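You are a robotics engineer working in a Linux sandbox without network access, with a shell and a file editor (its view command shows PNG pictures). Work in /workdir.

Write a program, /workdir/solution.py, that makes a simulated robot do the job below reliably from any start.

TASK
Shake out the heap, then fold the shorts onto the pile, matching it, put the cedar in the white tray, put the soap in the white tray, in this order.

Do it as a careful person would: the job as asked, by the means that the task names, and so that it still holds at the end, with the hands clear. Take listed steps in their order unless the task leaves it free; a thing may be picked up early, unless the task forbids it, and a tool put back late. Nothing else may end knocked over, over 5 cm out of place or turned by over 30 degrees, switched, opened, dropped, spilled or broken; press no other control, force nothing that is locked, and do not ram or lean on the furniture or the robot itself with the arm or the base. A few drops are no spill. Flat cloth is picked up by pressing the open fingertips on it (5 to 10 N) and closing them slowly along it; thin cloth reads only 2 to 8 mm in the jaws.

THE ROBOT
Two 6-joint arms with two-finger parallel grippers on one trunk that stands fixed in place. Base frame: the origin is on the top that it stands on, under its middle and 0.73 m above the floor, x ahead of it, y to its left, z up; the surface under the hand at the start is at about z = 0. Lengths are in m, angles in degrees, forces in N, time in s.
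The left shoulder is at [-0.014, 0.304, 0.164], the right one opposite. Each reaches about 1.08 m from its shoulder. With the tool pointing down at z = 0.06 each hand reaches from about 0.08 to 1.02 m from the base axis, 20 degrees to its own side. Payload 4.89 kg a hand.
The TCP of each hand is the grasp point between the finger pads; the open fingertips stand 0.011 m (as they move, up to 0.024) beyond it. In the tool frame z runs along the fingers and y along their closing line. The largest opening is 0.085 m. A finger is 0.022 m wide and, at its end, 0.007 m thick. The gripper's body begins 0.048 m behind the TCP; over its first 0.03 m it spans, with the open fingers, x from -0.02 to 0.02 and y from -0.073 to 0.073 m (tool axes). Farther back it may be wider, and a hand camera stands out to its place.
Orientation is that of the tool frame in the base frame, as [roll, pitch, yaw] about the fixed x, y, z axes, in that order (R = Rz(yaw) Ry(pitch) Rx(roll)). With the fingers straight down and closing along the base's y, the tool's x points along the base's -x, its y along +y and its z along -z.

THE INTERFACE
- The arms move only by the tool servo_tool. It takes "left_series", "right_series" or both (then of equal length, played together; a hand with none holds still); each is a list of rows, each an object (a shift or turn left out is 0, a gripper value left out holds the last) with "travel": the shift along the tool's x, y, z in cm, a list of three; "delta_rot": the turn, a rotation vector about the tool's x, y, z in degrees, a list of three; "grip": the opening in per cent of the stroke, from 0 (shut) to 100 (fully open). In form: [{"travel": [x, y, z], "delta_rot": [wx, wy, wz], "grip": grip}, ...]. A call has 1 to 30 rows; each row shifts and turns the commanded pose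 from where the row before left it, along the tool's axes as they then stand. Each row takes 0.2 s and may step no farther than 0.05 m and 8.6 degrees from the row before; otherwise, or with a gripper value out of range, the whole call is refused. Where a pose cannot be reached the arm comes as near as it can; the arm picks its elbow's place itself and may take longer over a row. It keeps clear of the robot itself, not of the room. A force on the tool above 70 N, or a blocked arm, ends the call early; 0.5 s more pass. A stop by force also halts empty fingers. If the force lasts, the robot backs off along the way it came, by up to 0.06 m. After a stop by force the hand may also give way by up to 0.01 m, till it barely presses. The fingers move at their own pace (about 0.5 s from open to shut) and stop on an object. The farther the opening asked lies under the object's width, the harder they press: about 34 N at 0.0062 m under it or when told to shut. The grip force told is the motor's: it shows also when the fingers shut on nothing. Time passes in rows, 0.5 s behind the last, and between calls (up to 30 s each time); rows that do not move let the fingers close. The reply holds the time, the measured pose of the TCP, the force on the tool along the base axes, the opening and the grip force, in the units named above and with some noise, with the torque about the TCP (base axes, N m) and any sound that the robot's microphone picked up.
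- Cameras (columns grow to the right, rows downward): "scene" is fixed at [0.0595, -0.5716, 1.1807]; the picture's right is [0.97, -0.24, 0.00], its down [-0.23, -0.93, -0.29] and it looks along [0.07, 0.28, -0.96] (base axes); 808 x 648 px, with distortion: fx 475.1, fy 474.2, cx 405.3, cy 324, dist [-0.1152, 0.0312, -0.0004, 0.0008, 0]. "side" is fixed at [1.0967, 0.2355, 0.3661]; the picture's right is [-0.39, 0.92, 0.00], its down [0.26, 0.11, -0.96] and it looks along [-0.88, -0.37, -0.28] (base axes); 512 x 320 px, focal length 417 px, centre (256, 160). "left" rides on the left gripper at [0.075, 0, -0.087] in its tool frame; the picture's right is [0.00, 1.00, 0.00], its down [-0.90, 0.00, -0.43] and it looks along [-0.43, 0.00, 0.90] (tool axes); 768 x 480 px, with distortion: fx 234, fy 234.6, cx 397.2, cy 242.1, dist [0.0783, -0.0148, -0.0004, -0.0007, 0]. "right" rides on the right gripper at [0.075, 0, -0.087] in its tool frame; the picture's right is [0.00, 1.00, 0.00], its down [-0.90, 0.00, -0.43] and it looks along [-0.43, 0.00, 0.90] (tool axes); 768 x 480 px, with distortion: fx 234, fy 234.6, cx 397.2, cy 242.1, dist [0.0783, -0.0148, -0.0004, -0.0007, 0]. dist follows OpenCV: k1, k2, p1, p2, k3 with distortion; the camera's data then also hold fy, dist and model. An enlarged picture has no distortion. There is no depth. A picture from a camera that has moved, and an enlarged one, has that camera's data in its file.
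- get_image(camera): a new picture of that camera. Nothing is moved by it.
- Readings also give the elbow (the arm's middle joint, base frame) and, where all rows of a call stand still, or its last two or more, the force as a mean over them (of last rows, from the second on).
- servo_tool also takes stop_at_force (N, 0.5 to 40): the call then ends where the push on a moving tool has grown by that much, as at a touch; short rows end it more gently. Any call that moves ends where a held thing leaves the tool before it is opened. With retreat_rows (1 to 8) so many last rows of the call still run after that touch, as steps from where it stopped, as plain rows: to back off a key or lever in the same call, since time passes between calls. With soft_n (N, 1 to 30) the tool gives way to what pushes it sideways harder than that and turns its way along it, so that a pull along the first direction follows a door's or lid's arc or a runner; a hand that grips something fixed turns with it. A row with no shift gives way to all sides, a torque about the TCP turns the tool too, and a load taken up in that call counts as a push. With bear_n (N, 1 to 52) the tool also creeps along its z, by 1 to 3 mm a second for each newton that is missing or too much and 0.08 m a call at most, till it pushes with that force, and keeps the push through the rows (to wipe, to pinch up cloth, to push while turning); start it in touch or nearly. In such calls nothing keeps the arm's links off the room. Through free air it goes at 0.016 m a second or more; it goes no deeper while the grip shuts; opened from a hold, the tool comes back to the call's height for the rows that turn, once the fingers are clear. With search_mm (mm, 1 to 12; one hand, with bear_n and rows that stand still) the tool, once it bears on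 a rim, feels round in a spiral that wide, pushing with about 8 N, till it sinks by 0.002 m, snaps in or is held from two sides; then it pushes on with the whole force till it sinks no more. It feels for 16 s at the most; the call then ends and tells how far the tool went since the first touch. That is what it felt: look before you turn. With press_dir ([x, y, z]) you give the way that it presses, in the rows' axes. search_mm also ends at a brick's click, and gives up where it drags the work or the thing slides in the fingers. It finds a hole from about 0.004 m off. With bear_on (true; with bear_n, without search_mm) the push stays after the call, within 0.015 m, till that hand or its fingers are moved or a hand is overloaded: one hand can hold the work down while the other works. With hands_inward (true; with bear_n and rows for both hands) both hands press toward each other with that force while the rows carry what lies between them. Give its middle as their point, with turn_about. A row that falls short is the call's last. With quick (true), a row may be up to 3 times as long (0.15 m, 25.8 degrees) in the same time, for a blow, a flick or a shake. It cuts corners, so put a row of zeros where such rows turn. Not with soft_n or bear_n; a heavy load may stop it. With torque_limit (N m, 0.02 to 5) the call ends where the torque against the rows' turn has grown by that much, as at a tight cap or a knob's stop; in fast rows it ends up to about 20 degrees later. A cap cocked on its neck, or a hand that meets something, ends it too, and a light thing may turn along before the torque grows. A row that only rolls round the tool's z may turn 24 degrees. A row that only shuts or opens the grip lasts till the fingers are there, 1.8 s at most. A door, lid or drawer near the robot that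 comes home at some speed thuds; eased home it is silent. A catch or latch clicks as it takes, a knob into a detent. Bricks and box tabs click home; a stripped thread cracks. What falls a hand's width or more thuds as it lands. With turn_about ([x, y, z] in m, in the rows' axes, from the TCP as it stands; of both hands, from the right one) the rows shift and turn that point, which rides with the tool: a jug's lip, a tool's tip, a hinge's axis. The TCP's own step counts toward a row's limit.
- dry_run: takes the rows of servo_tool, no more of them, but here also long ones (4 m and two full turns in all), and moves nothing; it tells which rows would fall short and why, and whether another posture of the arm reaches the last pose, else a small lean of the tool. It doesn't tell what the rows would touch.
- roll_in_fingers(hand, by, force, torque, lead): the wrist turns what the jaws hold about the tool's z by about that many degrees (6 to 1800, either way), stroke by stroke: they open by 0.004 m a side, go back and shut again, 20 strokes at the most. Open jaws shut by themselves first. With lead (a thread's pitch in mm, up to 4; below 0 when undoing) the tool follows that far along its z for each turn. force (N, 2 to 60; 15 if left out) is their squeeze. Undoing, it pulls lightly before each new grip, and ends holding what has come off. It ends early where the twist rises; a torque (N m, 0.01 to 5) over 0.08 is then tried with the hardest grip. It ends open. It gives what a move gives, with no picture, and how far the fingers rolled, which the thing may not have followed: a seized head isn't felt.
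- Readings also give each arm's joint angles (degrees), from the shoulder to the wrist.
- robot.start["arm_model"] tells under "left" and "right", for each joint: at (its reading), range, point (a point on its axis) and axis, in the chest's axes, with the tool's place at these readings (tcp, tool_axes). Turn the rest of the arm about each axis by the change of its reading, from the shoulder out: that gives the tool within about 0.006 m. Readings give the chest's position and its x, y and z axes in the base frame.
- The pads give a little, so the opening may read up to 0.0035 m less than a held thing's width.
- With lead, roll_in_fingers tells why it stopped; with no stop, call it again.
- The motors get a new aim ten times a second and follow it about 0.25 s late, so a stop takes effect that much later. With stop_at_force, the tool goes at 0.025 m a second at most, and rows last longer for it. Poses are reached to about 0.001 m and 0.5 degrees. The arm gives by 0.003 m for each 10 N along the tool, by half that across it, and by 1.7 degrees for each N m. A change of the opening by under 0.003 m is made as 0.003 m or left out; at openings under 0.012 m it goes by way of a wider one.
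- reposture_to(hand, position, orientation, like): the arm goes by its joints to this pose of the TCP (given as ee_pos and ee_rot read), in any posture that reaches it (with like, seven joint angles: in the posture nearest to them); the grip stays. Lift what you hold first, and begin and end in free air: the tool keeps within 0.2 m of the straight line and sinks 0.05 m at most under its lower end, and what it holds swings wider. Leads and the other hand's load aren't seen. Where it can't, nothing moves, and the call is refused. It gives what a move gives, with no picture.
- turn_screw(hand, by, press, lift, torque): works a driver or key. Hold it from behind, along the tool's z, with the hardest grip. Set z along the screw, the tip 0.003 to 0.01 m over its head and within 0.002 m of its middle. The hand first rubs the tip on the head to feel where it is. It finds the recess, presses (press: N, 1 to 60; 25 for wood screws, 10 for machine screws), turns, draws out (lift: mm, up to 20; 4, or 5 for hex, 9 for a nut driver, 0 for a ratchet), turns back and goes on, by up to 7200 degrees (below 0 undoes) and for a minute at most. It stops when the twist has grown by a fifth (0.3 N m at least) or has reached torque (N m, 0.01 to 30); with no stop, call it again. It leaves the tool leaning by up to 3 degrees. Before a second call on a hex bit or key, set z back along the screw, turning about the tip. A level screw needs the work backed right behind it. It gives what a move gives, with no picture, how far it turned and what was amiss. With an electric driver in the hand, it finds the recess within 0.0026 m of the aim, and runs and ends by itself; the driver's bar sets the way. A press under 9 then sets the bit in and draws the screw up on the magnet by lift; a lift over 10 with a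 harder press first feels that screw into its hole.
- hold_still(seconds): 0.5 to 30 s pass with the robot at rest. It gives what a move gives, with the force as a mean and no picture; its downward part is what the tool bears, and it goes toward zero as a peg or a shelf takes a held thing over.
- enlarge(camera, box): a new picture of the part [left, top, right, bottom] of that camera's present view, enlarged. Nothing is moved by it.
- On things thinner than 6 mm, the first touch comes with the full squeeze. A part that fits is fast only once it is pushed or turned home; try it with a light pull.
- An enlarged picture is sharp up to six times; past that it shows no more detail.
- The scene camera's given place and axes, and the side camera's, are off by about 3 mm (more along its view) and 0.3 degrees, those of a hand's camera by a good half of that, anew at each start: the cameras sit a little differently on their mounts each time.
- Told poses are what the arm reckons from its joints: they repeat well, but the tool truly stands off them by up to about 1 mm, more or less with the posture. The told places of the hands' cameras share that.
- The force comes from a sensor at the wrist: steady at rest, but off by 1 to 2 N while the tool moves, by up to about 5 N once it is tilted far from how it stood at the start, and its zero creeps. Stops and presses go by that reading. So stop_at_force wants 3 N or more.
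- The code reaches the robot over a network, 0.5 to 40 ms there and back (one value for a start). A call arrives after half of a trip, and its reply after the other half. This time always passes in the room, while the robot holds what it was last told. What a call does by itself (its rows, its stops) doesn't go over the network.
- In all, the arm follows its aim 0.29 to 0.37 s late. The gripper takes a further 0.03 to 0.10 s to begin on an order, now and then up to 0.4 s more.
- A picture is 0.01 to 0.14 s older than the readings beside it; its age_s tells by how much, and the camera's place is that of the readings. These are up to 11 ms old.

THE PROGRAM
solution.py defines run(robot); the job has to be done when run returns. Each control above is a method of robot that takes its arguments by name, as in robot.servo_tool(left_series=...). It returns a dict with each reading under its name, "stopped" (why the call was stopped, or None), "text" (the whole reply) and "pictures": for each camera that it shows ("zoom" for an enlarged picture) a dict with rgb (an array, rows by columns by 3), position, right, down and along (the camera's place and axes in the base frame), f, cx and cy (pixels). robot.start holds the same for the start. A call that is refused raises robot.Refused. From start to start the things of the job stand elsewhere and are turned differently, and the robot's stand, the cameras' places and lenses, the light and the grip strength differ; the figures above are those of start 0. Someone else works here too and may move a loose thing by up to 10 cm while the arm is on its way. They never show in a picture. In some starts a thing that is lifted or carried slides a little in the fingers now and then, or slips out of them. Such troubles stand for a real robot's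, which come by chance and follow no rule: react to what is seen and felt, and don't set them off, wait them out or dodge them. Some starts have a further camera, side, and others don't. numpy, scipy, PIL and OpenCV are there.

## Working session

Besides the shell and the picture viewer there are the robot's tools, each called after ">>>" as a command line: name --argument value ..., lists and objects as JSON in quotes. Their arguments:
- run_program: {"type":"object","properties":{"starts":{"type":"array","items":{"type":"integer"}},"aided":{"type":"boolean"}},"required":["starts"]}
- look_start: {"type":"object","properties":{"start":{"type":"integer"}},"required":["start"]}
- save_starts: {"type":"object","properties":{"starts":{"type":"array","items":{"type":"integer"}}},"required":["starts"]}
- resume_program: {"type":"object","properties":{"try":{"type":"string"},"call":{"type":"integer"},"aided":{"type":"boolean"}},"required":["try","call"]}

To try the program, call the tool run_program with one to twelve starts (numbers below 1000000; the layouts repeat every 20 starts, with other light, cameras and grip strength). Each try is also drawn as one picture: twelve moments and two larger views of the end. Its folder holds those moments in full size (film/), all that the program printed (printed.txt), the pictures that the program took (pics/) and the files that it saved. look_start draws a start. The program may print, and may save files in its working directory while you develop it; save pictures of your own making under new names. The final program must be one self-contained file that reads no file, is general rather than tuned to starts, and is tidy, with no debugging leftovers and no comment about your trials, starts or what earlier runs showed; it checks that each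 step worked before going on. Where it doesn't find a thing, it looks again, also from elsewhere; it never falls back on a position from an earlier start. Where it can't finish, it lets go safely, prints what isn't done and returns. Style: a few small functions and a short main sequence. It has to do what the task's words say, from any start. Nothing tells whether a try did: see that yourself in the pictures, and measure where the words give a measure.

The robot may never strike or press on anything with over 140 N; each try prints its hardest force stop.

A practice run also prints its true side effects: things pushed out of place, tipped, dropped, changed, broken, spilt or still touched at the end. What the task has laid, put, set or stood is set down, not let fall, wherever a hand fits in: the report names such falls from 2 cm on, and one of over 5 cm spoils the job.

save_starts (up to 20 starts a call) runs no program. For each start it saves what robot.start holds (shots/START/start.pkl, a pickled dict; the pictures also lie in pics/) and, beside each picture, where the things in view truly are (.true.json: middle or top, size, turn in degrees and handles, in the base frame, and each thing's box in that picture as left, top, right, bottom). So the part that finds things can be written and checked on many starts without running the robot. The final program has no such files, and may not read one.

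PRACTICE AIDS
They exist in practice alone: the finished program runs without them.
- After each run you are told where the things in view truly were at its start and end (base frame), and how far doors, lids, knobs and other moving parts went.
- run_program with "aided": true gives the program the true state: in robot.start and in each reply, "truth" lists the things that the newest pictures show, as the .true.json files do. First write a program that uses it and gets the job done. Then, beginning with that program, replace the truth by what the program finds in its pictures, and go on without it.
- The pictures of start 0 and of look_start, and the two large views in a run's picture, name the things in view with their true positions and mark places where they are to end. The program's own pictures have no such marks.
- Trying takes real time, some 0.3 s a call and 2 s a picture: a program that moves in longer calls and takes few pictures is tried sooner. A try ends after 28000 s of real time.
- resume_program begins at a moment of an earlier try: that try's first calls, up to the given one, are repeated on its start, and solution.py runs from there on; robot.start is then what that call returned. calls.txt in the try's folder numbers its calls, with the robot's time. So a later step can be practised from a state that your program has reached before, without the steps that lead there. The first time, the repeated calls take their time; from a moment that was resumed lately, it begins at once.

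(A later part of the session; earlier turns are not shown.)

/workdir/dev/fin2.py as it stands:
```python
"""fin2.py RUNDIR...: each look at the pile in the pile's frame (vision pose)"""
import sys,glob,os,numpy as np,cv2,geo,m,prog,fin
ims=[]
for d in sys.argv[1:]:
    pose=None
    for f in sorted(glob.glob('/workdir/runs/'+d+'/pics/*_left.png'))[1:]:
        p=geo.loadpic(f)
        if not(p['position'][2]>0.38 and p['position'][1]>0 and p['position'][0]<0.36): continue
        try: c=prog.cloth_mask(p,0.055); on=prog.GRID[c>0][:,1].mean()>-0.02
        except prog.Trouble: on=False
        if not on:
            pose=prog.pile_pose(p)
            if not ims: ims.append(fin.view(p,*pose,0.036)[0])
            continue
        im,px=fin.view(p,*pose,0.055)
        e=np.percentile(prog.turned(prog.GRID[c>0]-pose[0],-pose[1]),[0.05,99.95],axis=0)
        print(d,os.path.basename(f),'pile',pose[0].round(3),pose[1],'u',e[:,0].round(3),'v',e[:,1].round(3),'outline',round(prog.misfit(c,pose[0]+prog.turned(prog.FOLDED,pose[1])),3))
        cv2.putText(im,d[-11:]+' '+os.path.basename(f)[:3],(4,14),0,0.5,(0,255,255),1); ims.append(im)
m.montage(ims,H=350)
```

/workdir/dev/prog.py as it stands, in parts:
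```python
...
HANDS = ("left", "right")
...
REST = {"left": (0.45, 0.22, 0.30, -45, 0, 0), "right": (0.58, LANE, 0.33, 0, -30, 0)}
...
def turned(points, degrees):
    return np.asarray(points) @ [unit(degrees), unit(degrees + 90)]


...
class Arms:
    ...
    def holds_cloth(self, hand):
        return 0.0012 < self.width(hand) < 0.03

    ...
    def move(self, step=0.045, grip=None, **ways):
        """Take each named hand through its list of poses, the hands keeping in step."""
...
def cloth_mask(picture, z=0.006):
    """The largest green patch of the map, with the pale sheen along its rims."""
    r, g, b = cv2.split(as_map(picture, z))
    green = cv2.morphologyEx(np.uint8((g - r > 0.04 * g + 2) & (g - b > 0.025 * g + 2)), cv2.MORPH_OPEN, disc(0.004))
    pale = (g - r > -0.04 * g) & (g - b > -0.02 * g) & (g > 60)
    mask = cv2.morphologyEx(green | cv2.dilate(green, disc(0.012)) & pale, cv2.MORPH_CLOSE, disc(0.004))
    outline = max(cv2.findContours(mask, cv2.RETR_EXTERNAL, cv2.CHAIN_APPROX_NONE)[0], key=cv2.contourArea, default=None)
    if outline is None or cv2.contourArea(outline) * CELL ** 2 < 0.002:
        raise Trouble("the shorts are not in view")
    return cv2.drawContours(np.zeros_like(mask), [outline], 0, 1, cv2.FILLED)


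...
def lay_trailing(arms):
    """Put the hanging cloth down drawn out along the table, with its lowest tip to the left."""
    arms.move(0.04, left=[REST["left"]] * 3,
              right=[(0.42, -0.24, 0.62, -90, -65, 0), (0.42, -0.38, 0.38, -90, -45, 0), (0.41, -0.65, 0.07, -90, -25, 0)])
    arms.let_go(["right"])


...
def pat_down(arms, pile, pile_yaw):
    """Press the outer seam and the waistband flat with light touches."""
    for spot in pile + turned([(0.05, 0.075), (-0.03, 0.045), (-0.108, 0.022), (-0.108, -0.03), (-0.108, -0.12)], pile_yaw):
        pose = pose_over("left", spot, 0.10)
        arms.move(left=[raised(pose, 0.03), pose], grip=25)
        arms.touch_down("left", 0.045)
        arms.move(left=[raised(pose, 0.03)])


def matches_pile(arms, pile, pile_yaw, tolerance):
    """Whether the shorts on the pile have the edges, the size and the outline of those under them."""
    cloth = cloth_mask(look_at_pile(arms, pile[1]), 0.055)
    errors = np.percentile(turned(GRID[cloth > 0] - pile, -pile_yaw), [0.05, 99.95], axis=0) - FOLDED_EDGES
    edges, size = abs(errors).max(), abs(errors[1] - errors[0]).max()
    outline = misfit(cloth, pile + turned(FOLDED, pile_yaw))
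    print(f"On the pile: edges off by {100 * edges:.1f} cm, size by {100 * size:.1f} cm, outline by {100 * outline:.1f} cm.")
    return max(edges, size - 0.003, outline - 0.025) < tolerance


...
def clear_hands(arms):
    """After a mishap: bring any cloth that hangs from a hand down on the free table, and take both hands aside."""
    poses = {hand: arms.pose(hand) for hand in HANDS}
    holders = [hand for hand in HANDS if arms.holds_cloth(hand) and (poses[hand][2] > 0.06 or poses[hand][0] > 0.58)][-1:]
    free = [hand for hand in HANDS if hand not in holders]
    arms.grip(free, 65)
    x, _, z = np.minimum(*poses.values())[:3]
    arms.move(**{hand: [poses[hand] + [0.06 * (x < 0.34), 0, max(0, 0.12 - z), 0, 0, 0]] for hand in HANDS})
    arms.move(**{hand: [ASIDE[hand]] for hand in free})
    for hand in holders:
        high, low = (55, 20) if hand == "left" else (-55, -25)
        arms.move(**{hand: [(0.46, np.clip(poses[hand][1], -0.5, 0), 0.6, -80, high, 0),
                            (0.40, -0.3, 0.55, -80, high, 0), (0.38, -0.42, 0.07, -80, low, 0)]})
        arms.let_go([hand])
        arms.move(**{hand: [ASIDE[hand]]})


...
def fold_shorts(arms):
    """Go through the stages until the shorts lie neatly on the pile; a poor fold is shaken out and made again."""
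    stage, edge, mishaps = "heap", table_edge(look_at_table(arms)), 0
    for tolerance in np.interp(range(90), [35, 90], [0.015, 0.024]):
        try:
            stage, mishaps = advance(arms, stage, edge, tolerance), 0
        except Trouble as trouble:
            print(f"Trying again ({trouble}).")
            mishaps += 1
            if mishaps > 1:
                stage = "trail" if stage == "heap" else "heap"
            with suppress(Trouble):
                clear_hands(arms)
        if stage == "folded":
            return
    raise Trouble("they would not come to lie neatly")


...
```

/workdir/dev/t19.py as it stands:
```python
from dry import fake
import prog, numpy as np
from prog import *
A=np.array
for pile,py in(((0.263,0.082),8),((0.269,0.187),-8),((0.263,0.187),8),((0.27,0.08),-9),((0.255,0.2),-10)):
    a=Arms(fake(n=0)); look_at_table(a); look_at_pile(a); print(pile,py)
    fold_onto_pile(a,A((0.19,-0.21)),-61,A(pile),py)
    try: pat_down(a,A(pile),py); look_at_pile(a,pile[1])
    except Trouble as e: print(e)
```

View /workdir/runs/031_start304/film.png

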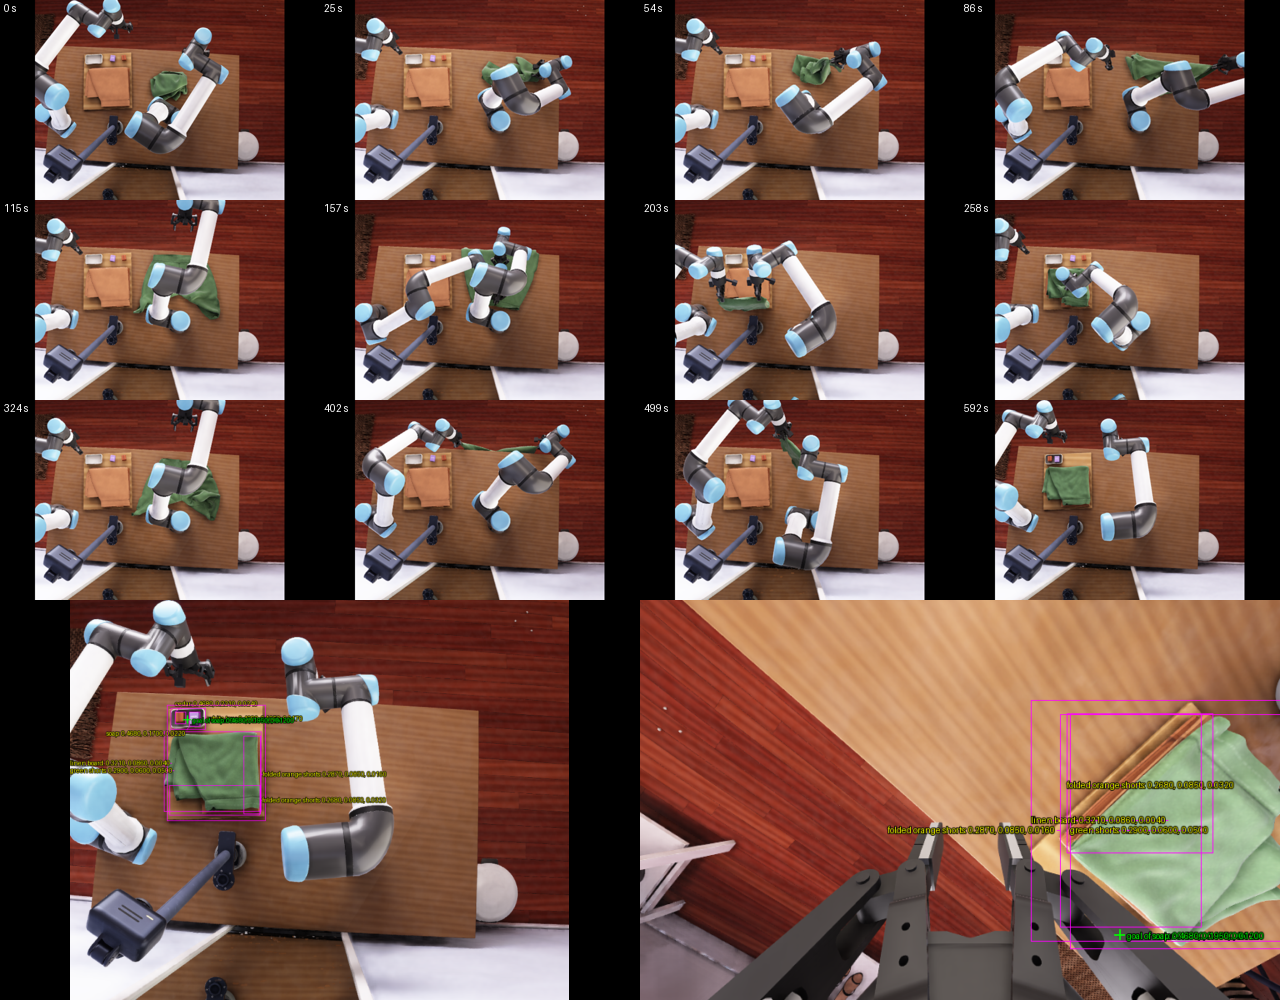

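```bash
cd /workdir/dev && python3 - <<'E'
s=open('prog.py').read()
def rep(a,b):
    global s
    assert s.count(a)==1,a
    s=s.replace(a,b)
rep('''    outline = max(cv2.findContours(mask, cv2.RETR_EXTERNAL, cv2.CHAIN_APPROX_NONE)[0], key=cv2.contourArea, default=None)
''','''    outlines = cv2.findContours(mask, cv2.RETR_EXTERNAL, cv2.CHAIN_APPROX_NONE)[0]
    outline = max(outlines, key=cv2.contourArea, default=None)
''')
rep('''    arms.move(0.04, left=[REST["left"]] * 3,
              right=[(0.42, -0.24, 0.62, -90, -65, 0), (0.42, -0.38, 0.38, -90, -45, 0), (0.41, -0.65, 0.07, -90, -25, 0)])
''','''    way = [(0.42, -0.24, 0.62, -90, -65, 0), (0.42, -0.38, 0.38, -90, -45, 0), (0.41, -0.65, 0.07, -90, -25, 0)]
    arms.move(0.04, left=[REST["left"]] * 3, right=way)
''')
rep('''    for spot in pile + turned([(0.05, 0.075), (-0.03, 0.045), (-0.108, 0.022), (-0.108, -0.03), (-0.108, -0.12)], pile_yaw):
''','''    spots = [(0.05, 0.075), (-0.03, 0.045), (-0.108, 0.022), (-0.108, -0.03), (-0.108, -0.12)]
    for spot in pile + turned(spots, pile_yaw):
''')
rep('''    print(f"On the pile: edges off by {100 * edges:.1f} cm, size by {100 * size:.1f} cm, outline by {100 * outline:.1f} cm.")
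''','''    print(f"On the pile: edges off by {edges:.3f} m, size by {size:.3f} m, outline by {outline:.3f} m.")
''')
rep('''    holders = [hand for hand in HANDS if arms.holds_cloth(hand) and (poses[hand][2] > 0.06 or poses[hand][0] > 0.58)][-1:]
''','''    aloft = [hand for hand in HANDS if poses[hand][2] > 0.06 or poses[hand][0] > 0.58]
    holders = [hand for hand in aloft if arms.holds_cloth(hand)][-1:]
''')
rep('"""Go through the stages until the shorts lie neatly on the pile; a poor fold is shaken out and made again."""',
'''"""Go through the stages until the shorts lie neatly on the pile.

    A poor fold is shaken out and made again; after many rounds the tolerance widens toward the task's limit.
    """''')
open('prog.py','w').write(s)
E
awk 'length>120{print FILENAME": "FNR": "length}' prog.py; python3 t11.py | grep -B1 -E "WARN|TROUBLE|setup|Error"; python3 t19.py; python3 fin2.py 031_start313; cd .. && cp dev/prog.py solution.py && cp dev/prog.py dev/prog_032.py && diff dev/prog_031.py solution.py | grep -c '^>'
```

```text
single (0.27, 0.15)
WARN 5 {'between': (0.023, 'w2', 'w2', 5)}
--
catch (0.4, -0.22)
WARN 5 {'left board': (0.013, 7)}
WARN 6 {'left board': (0.013, 1)}
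(0.263, 0.082) 8
(0.269, 0.187) -8
(0.263, 0.187) 8
(0.27, 0.08) -9
(0.255, 0.2) -10
031_start313 278_left.png pile [0.265 0.14 ] -2 u [-0.142  0.138] v [-0.159  0.141] outline 0.021
25
```

>>> run_program --starts '[416,417,418,419,420,425,430,435,433,428,422,429]'

```text
start 416: the program ran to its end; ended at 2123 s after 769 calls; force stops 0; side effects: none; picture: runs/032_start416/film.png
truly, at the start (base frame, m): green shorts middle [0.299, -0.269, 0.033], its own corners (two of the hem, then the upper outer ends) [[0.253, -0.259, 0.001], [0.262, -0.388, 0.001], [0.367, -0.387, 0.006], [0.392, -0.239, 0.002]], the middle of its top edge [0.319, -0.345, 0.001], 18% lying open; cedar middle [0.462, -0.012, 0.02], turned 91.0 degrees; cedar dish top [0.481, 0.202, 0.012], turned 85.0 degrees; soap middle [0.469, 0.068, 0.018], turned 76.0 degrees; white tray middle [0.481, 0.202, 0.017], turned 85.0 degrees; linen board middle [0.316, 0.122, 0.004], turned 85.0 degrees; folded orange shorts middle [0.264, 0.13, 0.032], turned 86.0 degrees; folded orange shorts middle [0.285, 0.126, 0.016], turned 84.0 degrees
truly, at the end (base frame, m): green shorts middle [0.28, 0.114, 0.05], its own corners (two of the hem, then the upper outer ends) [[0.187, 0.261, 0.038], [0.25, 0.296, 0.041], [0.141, 0.16, 0.054], [0.177, 0.175, 0.049]], the middle of its top edge [0.122, 0.02, 0.043], 32% lying open; cedar middle [0.483, 0.229, 0.024], turned 85.0 degrees; cedar dish top [0.481, 0.202, 0.012], turned 85.0 degrees; soap middle [0.477, 0.179, 0.022], turned 85.0 degrees; white tray middle [0.481, 0.202, 0.017], turned 85.0 degrees; linen board middle [0.316, 0.122, 0.004], turned 85.0 degrees; folded orange shorts middle [0.264, 0.13, 0.032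], turned 86.0 degrees; folded orange shorts middle [0.285, 0.126, 0.016], turned 84.0 degrees
On the pile: edges off by 0.011 m, size by 0.007 m, outline by 0.040 m.
On the pile: edges off by 0.013 m, size by 0.016 m, outline by 0.042 m.

start 417: the program ran to its end; ended at 221 s after 109 calls; force stops 0; side effects: none; picture: runs/032_start417/film.png
truly, at the start (base frame, m): green shorts middle [0.299, -0.269, 0.033], its own corners (two of the hem, then the upper outer ends) [[0.253, -0.259, 0.001], [0.262, -0.388, 0.001], [0.367, -0.387, 0.006], [0.392, -0.239, 0.002]], the middle of its top edge [0.319, -0.345, 0.001], 18% lying open; cedar middle [0.457, -0.007, 0.02], turned 87.0 degrees; cedar dish top [0.49, 0.205, 0.012], turned 81.0 degrees; soap middle [0.47, 0.072, 0.018], turned 72.0 degrees; folded orange shorts middle [0.27, 0.147, 0.032], turned 82.0 degrees; linen board middle [0.321, 0.135, 0.004], turned 81.0 degrees; folded orange shorts middle [0.287, 0.138, 0.016], turned 80.0 degrees; white tray middle [0.49, 0.205, 0.017], turned 81.0 degrees
truly, at the end (base frame, m): green shorts middle [0.279, 0.138, 0.05], its own corners (two of the hem, then the upper outer ends) [[0.198, 0.298, 0.049], [0.25, 0.307, 0.046], [0.166, 0.202, 0.075], [0.162, 0.212, 0.045]], the middle of its top edge [0.115, 0.037, 0.049], 31% lying open; cedar middle [0.495, 0.231, 0.024], turned 82.0 degrees; cedar dish top [0.491, 0.205, 0.012], turned 81.0 degrees; soap middle [0.485, 0.182, 0.022], turned 81.0 degrees; white tray middle [0.491, 0.205, 0.017], turned 81.0 degrees; linen board middle [0.321, 0.135, 0.004], turned 81.0 degrees; folded orange shorts middle [0.27, 0.147, 0.032], turned 82.0 degrees; folded orange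 shorts middle [0.287, 0.138, 0.016], turned 80.0 degrees
On the pile: edges off by 0.007 m, size by 0.005 m, outline by 0.034 m.

start 418: the program ran to its end; ended at 424 s after 170 calls; force stops 0; side effects: none; picture: runs/032_start418/film.png
truly, at the start (base frame, m): green shorts middle [0.311, -0.311, 0.033], its own corners (two of the hem, then the upper outer ends) [[0.357, -0.321, 0.001], [0.348, -0.192, 0.001], [0.243, -0.193, 0.006], [0.218, -0.341, 0.002]], the middle of its top edge [0.291, -0.235, 0.001], 18% lying open; cedar middle [0.463, 0.009, 0.02], turned 88.0 degrees; cedar dish top [0.493, 0.222, 0.012], turned 82.0 degrees; soap middle [0.474, 0.088, 0.018], turned 73.0 degrees; white tray middle [0.493, 0.222, 0.017], turned 82.0 degrees; linen board middle [0.324, 0.15, 0.004], turned 82.0 degrees; folded orange shorts middle [0.273, 0.161, 0.032], turned 83.0 degrees; folded orange shorts middle [0.291, 0.153, 0.016], turned 81.0 degrees
truly, at the end (base frame, m): green shorts middle [0.282, 0.147, 0.05], its own corners (two of the hem, then the upper outer ends) [[0.206, 0.299, 0.046], [0.252, 0.305, 0.05], [0.152, 0.224, 0.05], [0.188, 0.213, 0.05]], the middle of its top edge [0.115, 0.063, 0.036], 31% lying open; cedar middle [0.498, 0.249, 0.024], turned 83.0 degrees; cedar dish top [0.493, 0.222, 0.012], turned 82.0 degrees; soap middle [0.491, 0.199, 0.022], turned 83.0 degrees; white tray middle [0.493, 0.222, 0.017], turned 82.0 degrees; linen board middle [0.324, 0.15, 0.004], turned 82.0 degrees; folded orange shorts middle [0.273, 0.161, 0.032], turned 83.0 degrees; folded orange shorts middle [0.291, 0.153, 0.016], turned 81.0 degrees
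On the pile: edges off by 0.006 m, size by 0.008 m, outline by 0.031 m.

start 419: the program ran to its end; ended at 319 s after 137 calls; force stops 0; side effects: none; picture: runs/032_start419/film.png
truly, at the start (base frame, m): green shorts middle [0.299, -0.319, 0.033], its own corners (two of the hem, then the upper outer ends) [[0.253, -0.309, 0.001], [0.262, -0.438, 0.001], [0.367, -0.437, 0.006], [0.392, -0.289, 0.002]], the middle of its top edge [0.319, -0.395, 0.001], 18% lying open; cedar middle [0.489, 0.047, 0.02], turned 104.0 degrees; cedar dish top [0.459, 0.26, 0.012], turned 98.0 degrees; soap middle [0.478, 0.126, 0.018], turned 89.0 degrees; folded orange shorts middle [0.265, 0.14, 0.032], turned 99.0 degrees; folded orange shorts middle [0.282, 0.139, 0.016], turned 97.0 degrees; linen board middle [0.317, 0.144, 0.004], turned 98.0 degrees; white tray middle [0.459, 0.26, 0.017], turned 98.0 degrees
truly, at the end (base frame, m): green shorts middle [0.275, 0.131, 0.049], its own corners (two of the hem, then the upper outer ends) [[0.16, 0.273, 0.029], [0.195, 0.293, 0.035], [0.143, 0.154, 0.074], [0.142, 0.136, 0.044]], the middle of its top edge [0.153, -0.017, 0.052], 32% lying open; cedar middle [0.458, 0.285, 0.024], turned 99.0 degrees; cedar dish top [0.46, 0.257, 0.012], turned 98.0 degrees; soap middle [0.463, 0.232, 0.022], turned 97.0 degrees; white tray middle [0.46, 0.257, 0.017], turned 98.0 degrees; linen board middle [0.317, 0.144, 0.004], turned 98.0 degrees; folded orange shorts middle [0.265, 0.14, 0.032], turned 99.0 degrees; folded orange shorts middle [0.282, 0.139, 0.016], turned 97.0 degrees
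On the pile: edges off by 0.007 m, size by 0.007 m, outline by 0.032 m.

start 420: the program ran to its end; ended at 1367 s after 522 calls; force stops 0; side effects: none; picture: runs/032_start420/film.png
truly, at the start (base frame, m): green shorts middle [0.299, -0.319, 0.033], its own corners (two of the hem, then the upper outer ends) [[0.253, -0.309, 0.001], [0.262, -0.438, 0.001], [0.367, -0.437, 0.006], [0.392, -0.289, 0.002]], the middle of its top edge [0.319, -0.395, 0.001], 18% lying open; cedar middle [0.481, -0.028, 0.02], turned 100.0 degrees; cedar dish top [0.467, 0.186, 0.012], turned 94.0 degrees; soap middle [0.476, 0.052, 0.018], turned 85.0 degrees; linen board middle [0.317, 0.082, 0.004], turned 94.0 degrees; white tray middle [0.467, 0.186, 0.017], turned 94.0 degrees; folded orange shorts middle [0.264, 0.082, 0.032], turned 95.0 degrees; folded orange shorts middle [0.283, 0.082, 0.016], turned 92.0 degrees
truly, at the end (base frame, m): green shorts middle [0.278, 0.069, 0.051], its own corners (two of the hem, then the upper outer ends) [[0.179, 0.239, 0.031], [0.216, 0.225, 0.043], [0.149, 0.103, 0.058], [0.167, 0.109, 0.045]], the middle of its top edge [0.143, -0.064, 0.047], 30% lying open; cedar middle [0.467, 0.214, 0.024], turned 94.0 degrees; cedar dish top [0.467, 0.186, 0.012], turned 94.0 degrees; soap middle [0.467, 0.163, 0.022], turned 94.0 degrees; white tray middle [0.467, 0.186, 0.017], turned 94.0 degrees; linen board middle [0.316, 0.082, 0.004], turned 94.0 degrees; folded orange shorts middle [0.264, 0.083, 0.032], turned 95.0 degrees; folded orange shorts middle [0.283, 0.083, 0.016], turned 92.0 degrees
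On the pile: edges off by 0.010 m, size by 0.007 m, outline by 0.050 m.
Trying again (stopped in row 4 (left hand): the held thing left the tool; the commanded pose is now the measured one).
Trying again (stopped in row 4 (left hand): the held thing left the tool; the commanded pose is now the measured one).
Trying again (stopped in row 5 (left hand): the held thing left the tool; the commanded pose is now the measured one).
Trying again (stopped in row 4 (left hand): the held thing left the tool; the commanded pose is now the measured one).
Trying again (stopped in row 21 (right hand): the held thing left the tool; the commanded pose is now the measured one).
On the pile: edges off by 0.007 m, size by 0.006 m, outline by 0.032 m.

start 425: the program ran to its end; ended at 277 s after 120 calls; force stops 0; side effects: none; picture: runs/032_start425/film.png
truly, at the start (base frame, m): green shorts middle [0.311, -0.311, 0.033], its own corners (two of the hem, then the upper outer ends) [[0.357, -0.321, 0.001], [0.348, -0.192, 0.001], [0.243, -0.193, 0.006], [0.218, -0.341, 0.002]], the middle of its top edge [0.291, -0.235, 0.001], 18% lying open; cedar middle [0.491, 0.022, 0.02], turned 102.0 degrees; cedar dish top [0.469, 0.236, 0.012], turned 96.0 degrees; soap middle [0.483, 0.102, 0.018], turned 87.0 degrees; white tray middle [0.469, 0.236, 0.017], turned 96.0 degrees; linen board middle [0.323, 0.126, 0.004], turned 96.0 degrees; folded orange shorts middle [0.271, 0.124, 0.032], turned 97.0 degrees; folded orange shorts middle [0.289, 0.124, 0.016], turned 95.0 degrees
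truly, at the end (base frame, m): green shorts middle [0.283, 0.112, 0.05], its own corners (two of the hem, then the upper outer ends) [[0.16, 0.246, 0.038], [0.207, 0.275, 0.052], [0.146, 0.13, 0.06], [0.162, 0.147, 0.048]], the middle of its top edge [0.153, -0.024, 0.046], 32% lying open; cedar middle [0.466, 0.263, 0.024], turned 97.0 degrees; cedar dish top [0.47, 0.236, 0.012], turned 96.0 degrees; soap middle [0.47, 0.212, 0.022], turned 96.0 degrees; white tray middle [0.47, 0.236, 0.017], turned 96.0 degrees; linen board middle [0.323, 0.126, 0.004], turned 96.0 degrees; folded orange shorts middle [0.271, 0.124, 0.032], turned 97.0 degrees; folded orange shorts middle [0.289, 0.123, 0.016], turned 95.0 degrees
On the pile: edges off by 0.010 m, size by 0.008 m, outline by 0.036 m.

start 430: the program ran to its end; ended at 280 s after 120 calls; force stops 0; side effects: none; picture: runs/032_start430/film.png
truly, at the start (base frame, m): green shorts middle [0.311, -0.311, 0.033], its own corners (two of the hem, then the upper outer ends) [[0.357, -0.321, 0.001], [0.348, -0.192, 0.001], [0.243, -0.193, 0.006], [0.218, -0.341, 0.002]], the middle of its top edge [0.291, -0.235, 0.001], 18% lying open; cedar middle [0.466, 0.025, 0.02], turned 92.0 degrees; cedar dish top [0.48, 0.24, 0.012], turned 86.0 degrees; soap middle [0.471, 0.105, 0.018], turned 77.0 degrees; folded orange shorts middle [0.266, 0.163, 0.032], turned 87.0 degrees; folded orange shorts middle [0.286, 0.16, 0.016], turned 85.0 degrees; linen board middle [0.317, 0.156, 0.004], turned 86.0 degrees
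truly, at the end (base frame, m): green shorts middle [0.276, 0.152, 0.05], its own corners (two of the hem, then the upper outer ends) [[0.197, 0.316, 0.046], [0.233, 0.332, 0.044], [0.152, 0.215, 0.076], [0.144, 0.192, 0.049]], the middle of its top edge [0.117, 0.046, 0.062], 31% lying open; cedar middle [0.486, 0.266, 0.024], turned 87.0 degrees; cedar dish top [0.481, 0.24, 0.012], turned 86.0 degrees; soap middle [0.479, 0.215, 0.022], turned 87.0 degrees; white tray middle [0.481, 0.24, 0.017], turned 86.0 degrees; linen board middle [0.317, 0.156, 0.004], turned 86.0 degrees; folded orange shorts middle [0.266, 0.163, 0.032], turned 87.0 degrees; folded orange shorts middle [0.286, 0.16, 0.016], turned 85.0 degrees
On the pile: edges off by 0.014 m, size by 0.009 m, outline by 0.039 m.

start 435: the program ran to its end; ended at 2586 s after 993 calls; force stops 0; side effects: none; picture: runs/032_start435/film.png
truly, at the start (base frame, m): green shorts middle [0.311, -0.311, 0.033], its own corners (two of the hem, then the upper outer ends) [[0.357, -0.321, 0.001], [0.348, -0.192, 0.001], [0.243, -0.193, 0.006], [0.218, -0.341, 0.002]], the middle of its top edge [0.291, -0.235, 0.001], 18% lying open; cedar middle [0.483, 0.063, 0.02], turned 102.0 degrees; cedar dish top [0.462, 0.277, 0.012], turned 96.0 degrees; soap middle [0.475, 0.142, 0.018], turned 87.0 degrees; folded orange shorts middle [0.263, 0.165, 0.032], turned 97.0 degrees; folded orange shorts middle [0.281, 0.165, 0.016], turned 94.0 degrees; linen board middle [0.315, 0.167, 0.004], turned 96.0 degrees
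truly, at the end (base frame, m): green shorts middle [0.276, 0.14, 0.053], its own corners (two of the hem, then the upper outer ends) [[0.149, 0.268, 0.03], [0.217, 0.314, 0.049], [0.155, 0.165, 0.079], [0.169, 0.166, 0.046]], the middle of its top edge [0.145, 0.014, 0.048], 30% lying open; cedar middle [0.461, 0.3, 0.024], turned 96.0 degrees; cedar dish top [0.463, 0.274, 0.012], turned 96.0 degrees; soap middle [0.461, 0.248, 0.022], turned 96.0 degrees; white tray middle [0.463, 0.274, 0.017], turned 96.0 degrees; linen board middle [0.315, 0.167, 0.004], turned 96.0 degrees; folded orange shorts middle [0.263, 0.165, 0.032], turned 97.0 degrees; folded orange shorts middle [0.281, 0.165, 0.016], turned 94.0 degrees
On the pile: edges off by 0.005 m, size by 0.003 m, outline by 0.042 m.
On the pile: edges off by 0.020 m, size by 0.018 m, outline by 0.027 m.
On the pile: edges off by 0.031 m, size by 0.010 m, outline by 0.032 m.
Trying again (stopped in row 28 (right hand): the held thing left the tool; the commanded pose is now the measured one).
On the pile: edges off by 0.019 m, size by 0.002 m, outline by 0.049 m.
On the pile: edges off by 0.103 m, size by 0.086 m, outline by 0.096 m.
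On the pile: edges off by 0.007 m, size by 0.005 m, outline by 0.044 m.

start 433: the program ran to its end; ended at 237 s after 109 calls; force stops 0; side effects: none; picture: runs/032_start433/film.png
truly, at the start (base frame, m): green shorts middle [0.299, -0.269, 0.033], its own corners (two of the hem, then the upper outer ends) [[0.253, -0.259, 0.001], [0.262, -0.388, 0.001], [0.367, -0.387, 0.006], [0.392, -0.239, 0.002]], the middle of its top edge [0.319, -0.345, 0.001], 18% lying open; cedar middle [0.466, 0.002, 0.02], turned 93.0 degrees; cedar dish top [0.477, 0.217, 0.012], turned 87.0 degrees; soap middle [0.47, 0.082, 0.018], turned 78.0 degrees; white tray middle [0.477, 0.217, 0.017], turned 87.0 degrees; linen board middle [0.316, 0.13, 0.004], turned 87.0 degrees
truly, at the end (base frame, m): green shorts middle [0.279, 0.123, 0.05], its own corners (two of the hem, then the upper outer ends) [[0.204, 0.291, 0.048], [0.241, 0.293, 0.041], [0.14, 0.177, 0.055], [0.189, 0.161, 0.045]], the middle of its top edge [0.122, 0.005, 0.051], 31% lying open; cedar middle [0.478, 0.241, 0.024], turned 87.0 degrees; cedar dish top [0.478, 0.216, 0.012], turned 87.0 degrees; soap middle [0.477, 0.191, 0.022], turned 87.0 degrees; white tray middle [0.478, 0.216, 0.017], turned 87.0 degrees; linen board middle [0.316, 0.13, 0.004], turned 87.0 degrees; folded orange shorts middle [0.264, 0.137, 0.032], turned 88.0 degrees; folded orange shorts middle [0.284, 0.136, 0.016], turned 86.0 degrees
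On the pile: edges off by 0.007 m, size by 0.005 m, outline by 0.034 m.

start 428: the program ran to its end; ended at 1570 s after 595 calls; force stops 0; side effects: none; picture: runs/032_start428/film.png
truly, at the start (base frame, m): green shorts middle [0.299, -0.319, 0.033], its own corners (two of the hem, then the upper outer ends) [[0.253, -0.309, 0.001], [0.262, -0.438, 0.001], [0.367, -0.437, 0.006], [0.392, -0.289, 0.002]], the middle of its top edge [0.319, -0.395, 0.001], 18% lying open; cedar middle [0.467, -0.05, 0.02], turned 93.0 degrees; cedar dish top [0.479, 0.164, 0.012], turned 87.0 degrees; soap middle [0.471, 0.03, 0.018], turned 78.0 degrees; white tray middle [0.479, 0.164, 0.017], turned 87.0 degrees; linen board middle [0.317, 0.078, 0.004], turned 87.0 degrees; folded orange shorts middle [0.265, 0.085, 0.032], turned 88.0 degrees; folded orange shorts middle [0.285, 0.084, 0.016], turned 85.0 degrees
truly, at the end (base frame, m): green shorts middle [0.275, 0.055, 0.051], its own corners (two of the hem, then the upper outer ends) [[0.174, 0.199, 0.041], [0.217, 0.232, 0.045], [0.171, 0.093, 0.093], [0.181, 0.087, 0.054]], the middle of its top edge [0.133, -0.05, 0.056], 31% lying open; cedar middle [0.484, 0.188, 0.024], turned 88.0 degrees; cedar dish top [0.479, 0.162, 0.012], turned 87.0 degrees; soap middle [0.476, 0.137, 0.022], turned 87.0 degrees; white tray middle [0.479, 0.162, 0.017], turned 87.0 degrees; linen board middle [0.317, 0.078, 0.004], turned 87.0 degrees; folded orange shorts middle [0.265, 0.085, 0.032], turned 88.0 degrees; folded orange shorts middle [0.285, 0.084, 0.016], turned 85.0 degrees
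On the pile: edges off by 0.018 m, size by 0.015 m, outline by 0.021 m.
On the pile: edges off by 0.048 m, size by 0.040 m, outline by 0.050 m.
On the pile: edges off by 0.012 m, size by 0.009 m, outline by 0.036 m.

start 422: the program ran to its end; ended at 584 s after 228 calls; force stops 0; side effects: none; picture: runs/032_start422/film.png
truly, at the start (base frame, m): green shorts middle [0.311, -0.361, 0.033], its own corners (two of the hem, then the upper outer ends) [[0.357, -0.371, 0.001], [0.348, -0.242, 0.001], [0.243, -0.243, 0.006], [0.218, -0.391, 0.002]], the middle of its top edge [0.291, -0.285, 0.001], 18% lying open; cedar middle [0.488, 0.013, 0.02], turned 101.0 degrees; cedar dish top [0.468, 0.227, 0.012], turned 95.0 degrees; soap middle [0.48, 0.093, 0.018], turned 86.0 degrees; folded orange shorts middle [0.268, 0.117, 0.032], turned 97.0 degrees; folded orange shorts middle [0.286, 0.117, 0.016], turned 94.0 degrees; linen board middle [0.32, 0.118, 0.004], turned 95.0 degrees; white tray middle [0.468, 0.227, 0.017], turned 95.0 degrees
truly, at the end (base frame, m): green shorts middle [0.282, 0.095, 0.051], its own corners (two of the hem, then the upper outer ends) [[0.166, 0.234, 0.053], [0.19, 0.233, 0.042], [0.152, 0.154, 0.051], [0.175, 0.115, 0.044]], the middle of its top edge [0.145, -0.012, 0.048], 30% lying open; cedar middle [0.467, 0.255, 0.024], turned 96.0 degrees; cedar dish top [0.468, 0.227, 0.012], turned 95.0 degrees; soap middle [0.465, 0.204, 0.022], turned 96.0 degrees; white tray middle [0.468, 0.227, 0.017], turned 95.0 degrees; linen board middle [0.32, 0.118, 0.004], turned 95.0 degrees; folded orange shorts middle [0.268, 0.117, 0.032], turned 97.0 degrees; folded orange shorts middle [0.286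, 0.117, 0.016], turned 94.0 degrees
On the pile: edges off by 0.012 m, size by 0.008 m, outline by 0.021 m.

start 429: the program ran to its end; ended at 930 s after 361 calls; force stops 0; side effects: none; picture: runs/032_start429/film.png
truly, at the start (base frame, m): green shorts middle [0.299, -0.269, 0.033], its own corners (two of the hem, then the upper outer ends) [[0.253, -0.259, 0.001], [0.262, -0.388, 0.001], [0.367, -0.387, 0.006], [0.392, -0.239, 0.002]], the middle of its top edge [0.319, -0.345, 0.001], 18% lying open; cedar middle [0.464, 0.042, 0.02], turned 90.0 degrees; cedar dish top [0.487, 0.256, 0.012], turned 84.0 degrees; soap middle [0.472, 0.121, 0.018], turned 75.0 degrees; white tray middle [0.487, 0.256, 0.017], turned 84.0 degrees; linen board middle [0.32, 0.178, 0.004], turned 84.0 degrees
truly, at the end (base frame, m): green shorts middle [0.285, 0.167, 0.051], its own corners (two of the hem, then the upper outer ends) [[0.2, 0.32, 0.03], [0.255, 0.339, 0.046], [0.166, 0.234, 0.063], [0.183, 0.206, 0.045]], the middle of its top edge [0.133, 0.055, 0.049], 30% lying open; cedar middle [0.489, 0.276, 0.024], turned 85.0 degrees; cedar dish top [0.487, 0.255, 0.012], turned 84.0 degrees; soap middle [0.486, 0.225, 0.022], turned 83.0 degrees; white tray middle [0.487, 0.255, 0.017], turned 84.0 degrees; linen board middle [0.32, 0.178, 0.004], turned 84.0 degrees; folded orange shorts middle [0.269, 0.187, 0.032], turned 85.0 degrees; folded orange shorts middle [0.288, 0.181, 0.016], turned 83.0 degrees
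On the pile: edges off by 0.015 m, size by 0.009 m, outline by 0.029 m.
On the pile: edges off by 0.013 m, size by 0.008 m, outline by 0.024 m.
```

```bash
cd /workdir/dev && python3 - <<'E'
s=open('fin4.py').read()
a=s.index('T={'); b=s.index('ims=[]')
T='''T={416:(.264,.13,86,[[0.187,0.261],[0.25,0.296],[0.141,0.16],[0.177,0.175],[0.122,0.02]]),
417:(.27,.147,82,[[0.198,0.298],[0.25,0.307],[0.166,0.202],[0.162,0.212],[0.115,0.037]]),
418:(.273,.161,83,[[0.206,0.299],[0.252,0.305],[0.152,0.224],[0.188,0.213],[0.115,0.063]]),
419:(.265,.14,99,[[0.16,0.273],[0.195,0.293],[0.143,0.154],[0.142,0.136],[0.153,-0.017]]),
420:(.264,.083,95,[[0.179,0.239],[0.216,0.225],[0.149,0.103],[0.167,0.109],[0.143,-0.064]]),
425:(.271,.124,97,[[0.16,0.246],[0.207,0.275],[0.146,0.13],[0.162,0.147],[0.153,-0.024]]),
430:(.266,.163,87,[[0.197,0.316],[0.233,0.332],[0.152,0.215],[0.144,0.192],[0.117,0.046]]),
435:(.263,.165,97,[[0.149,0.268],[0.217,0.314],[0.155,0.165],[0.169,0.166],[0.145,0.014]]),
433:(.264,.137,88,[[0.204,0.291],[0.241,0.293],[0.14,0.177],[0.189,0.161],[0.122,0.005]]),
428:(.265,.085,88,[[0.174,0.199],[0.217,0.232],[0.171,0.093],[0.181,0.087],[0.133,-0.05]]),
422:(.268,.117,97,[[0.166,0.234],[0.19,0.233],[0.152,0.154],[0.175,0.115],[0.145,-0.012]]),
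429:(.269,.187,85,[[0.2,0.32],[0.255,0.339],[0.166,0.234],[0.183,0.206],[0.133,0.055]])}
'''
open('fin5.py','w').write((s[:a]+T+s[b:]).replace('031_','032_'))
E
python3 fin5.py
```

```text
416 u [-0.134  0.14 ] v [-0.158  0.169] size err [-0.003  0.01 ] edge err 0.011 out 0.011 true pts out 0.006 neck [-0.134 -0.12 ]
417 u [-0.133  0.135] v [-0.147  0.164] size err [-0.01  -0.006] edge err 0.011 out 0.005 true pts out -0.001 neck [-0.138 -0.131]
418 u [-0.144  0.137] v [-0.151  0.156] size err [ 0.003 -0.01 ] edge err 0.007 out 0.005 true pts out 0.006 neck [-0.145 -0.117]
419 u [-0.136  0.131] v [-0.155  0.162] size err [-0.011  0.001] edge err 0.008 out 0.004 true pts out 0.004 neck [-0.135 -0.138]
420 u [-0.127  0.144] v [-0.154  0.163] size err [-0.007 -0.   ] edge err 0.012 out 0.005 true pts out 0.004 neck [-0.133 -0.136]
425 u [-0.133  0.138] v [-0.154  0.165] size err [-0.007  0.002] edge err 0.006 out 0.006 true pts out -0.001 neck [-0.135 -0.133]
430 u [-0.145  0.134] v [-0.152  0.169] size err [0.002 0.003] edge err 0.01 out 0.01 true pts out 0.009 neck [-0.143 -0.125]
435 u [-0.121  0.141] v [-0.262  0.135] size err [-0.016  0.08 ] edge err 0.103 out 0.103 true pts out -0.003 neck [-0.136 -0.135]
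433 u [-0.132  0.144] v [-0.156  0.16 ] size err [-0.003 -0.001] edge err 0.007 out 0.005 true pts out -0.002 neck [-0.137 -0.137]
428 u [-0.127  0.137] v [-0.171  0.145] size err [-0.014 -0.001] edge err 0.013 out 0.012 true pts out -0.012 neck [-0.127 -0.14 ]
422 u [-0.142  0.136] v [-0.166  0.14 ] size err [ 0.001 -0.011] edge err 0.019 out 0.008 true pts out -0.001 neck [-0.138 -0.113]
429 u [-0.118  0.143] v [-0.157  0.146] size err [-0.017 -0.014] edge err 0.021 out 0.004 true pts out -0.008 neck [-0.124 -0.143]
```

View /workdir/dev/a.jpg

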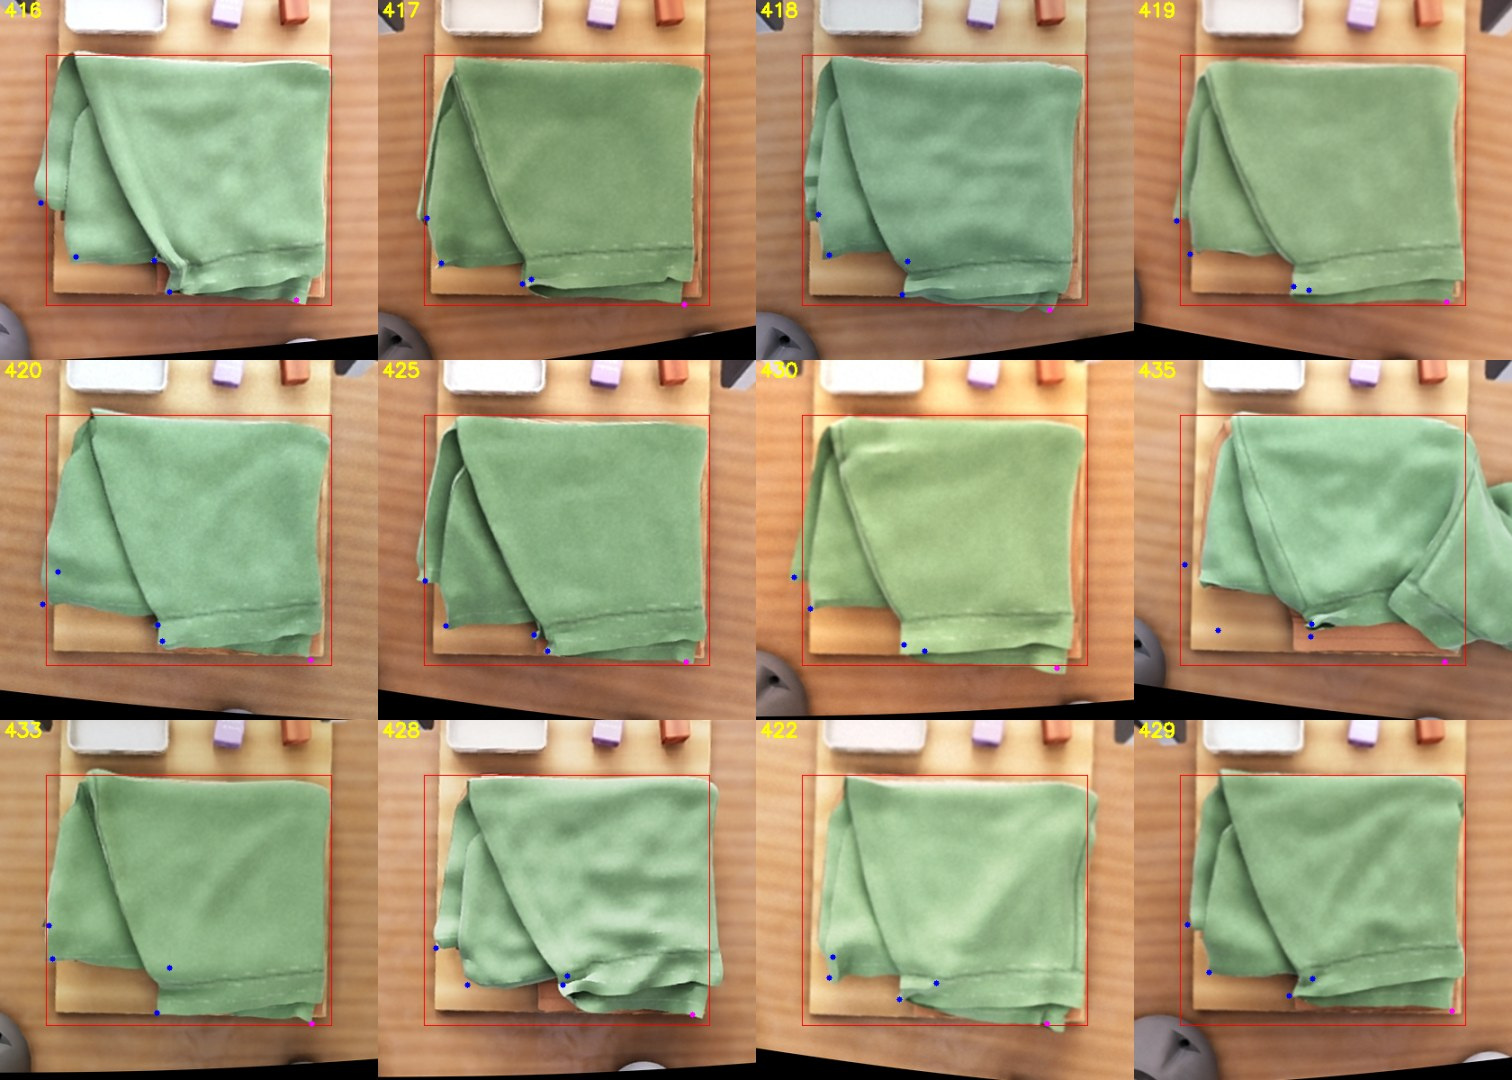

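```bash
cd /workdir; diff solution.py dev/prog_032.py && echo same; cat dev/fin5.py; ls runs | tail -15; ls runs/032_start435/pics | sort -n | tail -12
```

```text
same
"""final fold of each run against the pile's true pose"""
import sys,glob,os,numpy as np,cv2,geo,m,prog,fin
from prog import *
T={416:(.264,.13,86,[[0.187,0.261],[0.25,0.296],[0.141,0.16],[0.177,0.175],[0.122,0.02]]),
417:(.27,.147,82,[[0.198,0.298],[0.25,0.307],[0.166,0.202],[0.162,0.212],[0.115,0.037]]),
418:(.273,.161,83,[[0.206,0.299],[0.252,0.305],[0.152,0.224],[0.188,0.213],[0.115,0.063]]),
419:(.265,.14,99,[[0.16,0.273],[0.195,0.293],[0.143,0.154],[0.142,0.136],[0.153,-0.017]]),
420:(.264,.083,95,[[0.179,0.239],[0.216,0.225],[0.149,0.103],[0.167,0.109],[0.143,-0.064]]),
425:(.271,.124,97,[[0.16,0.246],[0.207,0.275],[0.146,0.13],[0.162,0.147],[0.153,-0.024]]),
430:(.266,.163,87,[[0.197,0.316],[0.233,0.332],[0.152,0.215],[0.144,0.192],[0.117,0.046]]),
435:(.263,.165,97,[[0.149,0.268],[0.217,0.314],[0.155,0.165],[0.169,0.166],[0.145,0.014]]),
433:(.264,.137,88,[[0.204,0.291],[0.241,0.293],[0.14,0.177],[0.189,0.161],[0.122,0.005]]),
428:(.265,.085,88,[[0.174,0.199],[0.217,0.232],[0.171,0.093],[0.181,0.087],[0.133,-0.05]]),
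422:(.268,.117,97,[[0.166,0.234],[0.19,0.233],[0.152,0.154],[0.175,0.115],[0.145,-0.012]]),
429:(.269,.187,85,[[0.2,0.32],[0.255,0.339],[0.166,0.234],[0.183,0.206],[0.133,0.055]])}
ims=[]
for s,(x,y,a,pts) in T.items():
    c0=np.array([x,y]); yaw=a-90
    for f in sorted(glob.glob(f'/workdir/runs/032_start{s}/pics/*_left.png'))[::-1]:
        p=geo.loadpic(f)
        if p['position'][2]>0.38 and p['position'][1]>0 and p['position'][0]<0.36: break
    c=cloth_mask(p,0.055); e=np.percentile(turned(GRID[c>0]-c0,-yaw),[0.05,99.95],axis=0)
    L=turned(np.array(pts)-c0,-yaw)
    print(s,'u',e[:,0].round(3),'v',e[:,1].round(3),'size err',(e[1]-e[0]-[.278,.317]).round(3),'edge err',abs(e-[[-.139,-.1585],[.139,.1585]]).max().round(3),'out',(abs(e)-[.139,.1585]).max().round(3),'true pts out',(abs(L)-[.139,.1585]).max().round(3),'neck',L[4].round(3))
    im,px=fin.view(p,c0,yaw,0.055); cv2.putText(im,str(s),(4,18),0,0.7,(0,255,255),2)
    for q in L[:4]: cv2.circle(im,px(*q),3,(255,0,0),-1)
    cv2.circle(im,px(*L[4]),3,(255,0,255),-1); ims.append(im)
m.montage(ims,H=360,Wmax=1550)
031_start312
031_start313
031_start314
032_start416
032_start417
032_start418
032_start419
032_start420
032_start422
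032_start425
032_start428
032_start429
032_start430
032_start433
032_start435
1038_left.json
1038_left.png
1040_left.json
1040_left.png
1050_left.json
1050_left.png
1052_left.json
1052_left.png
1054_left.json
1054_left.png
1064_left.json
1064_left.png
```

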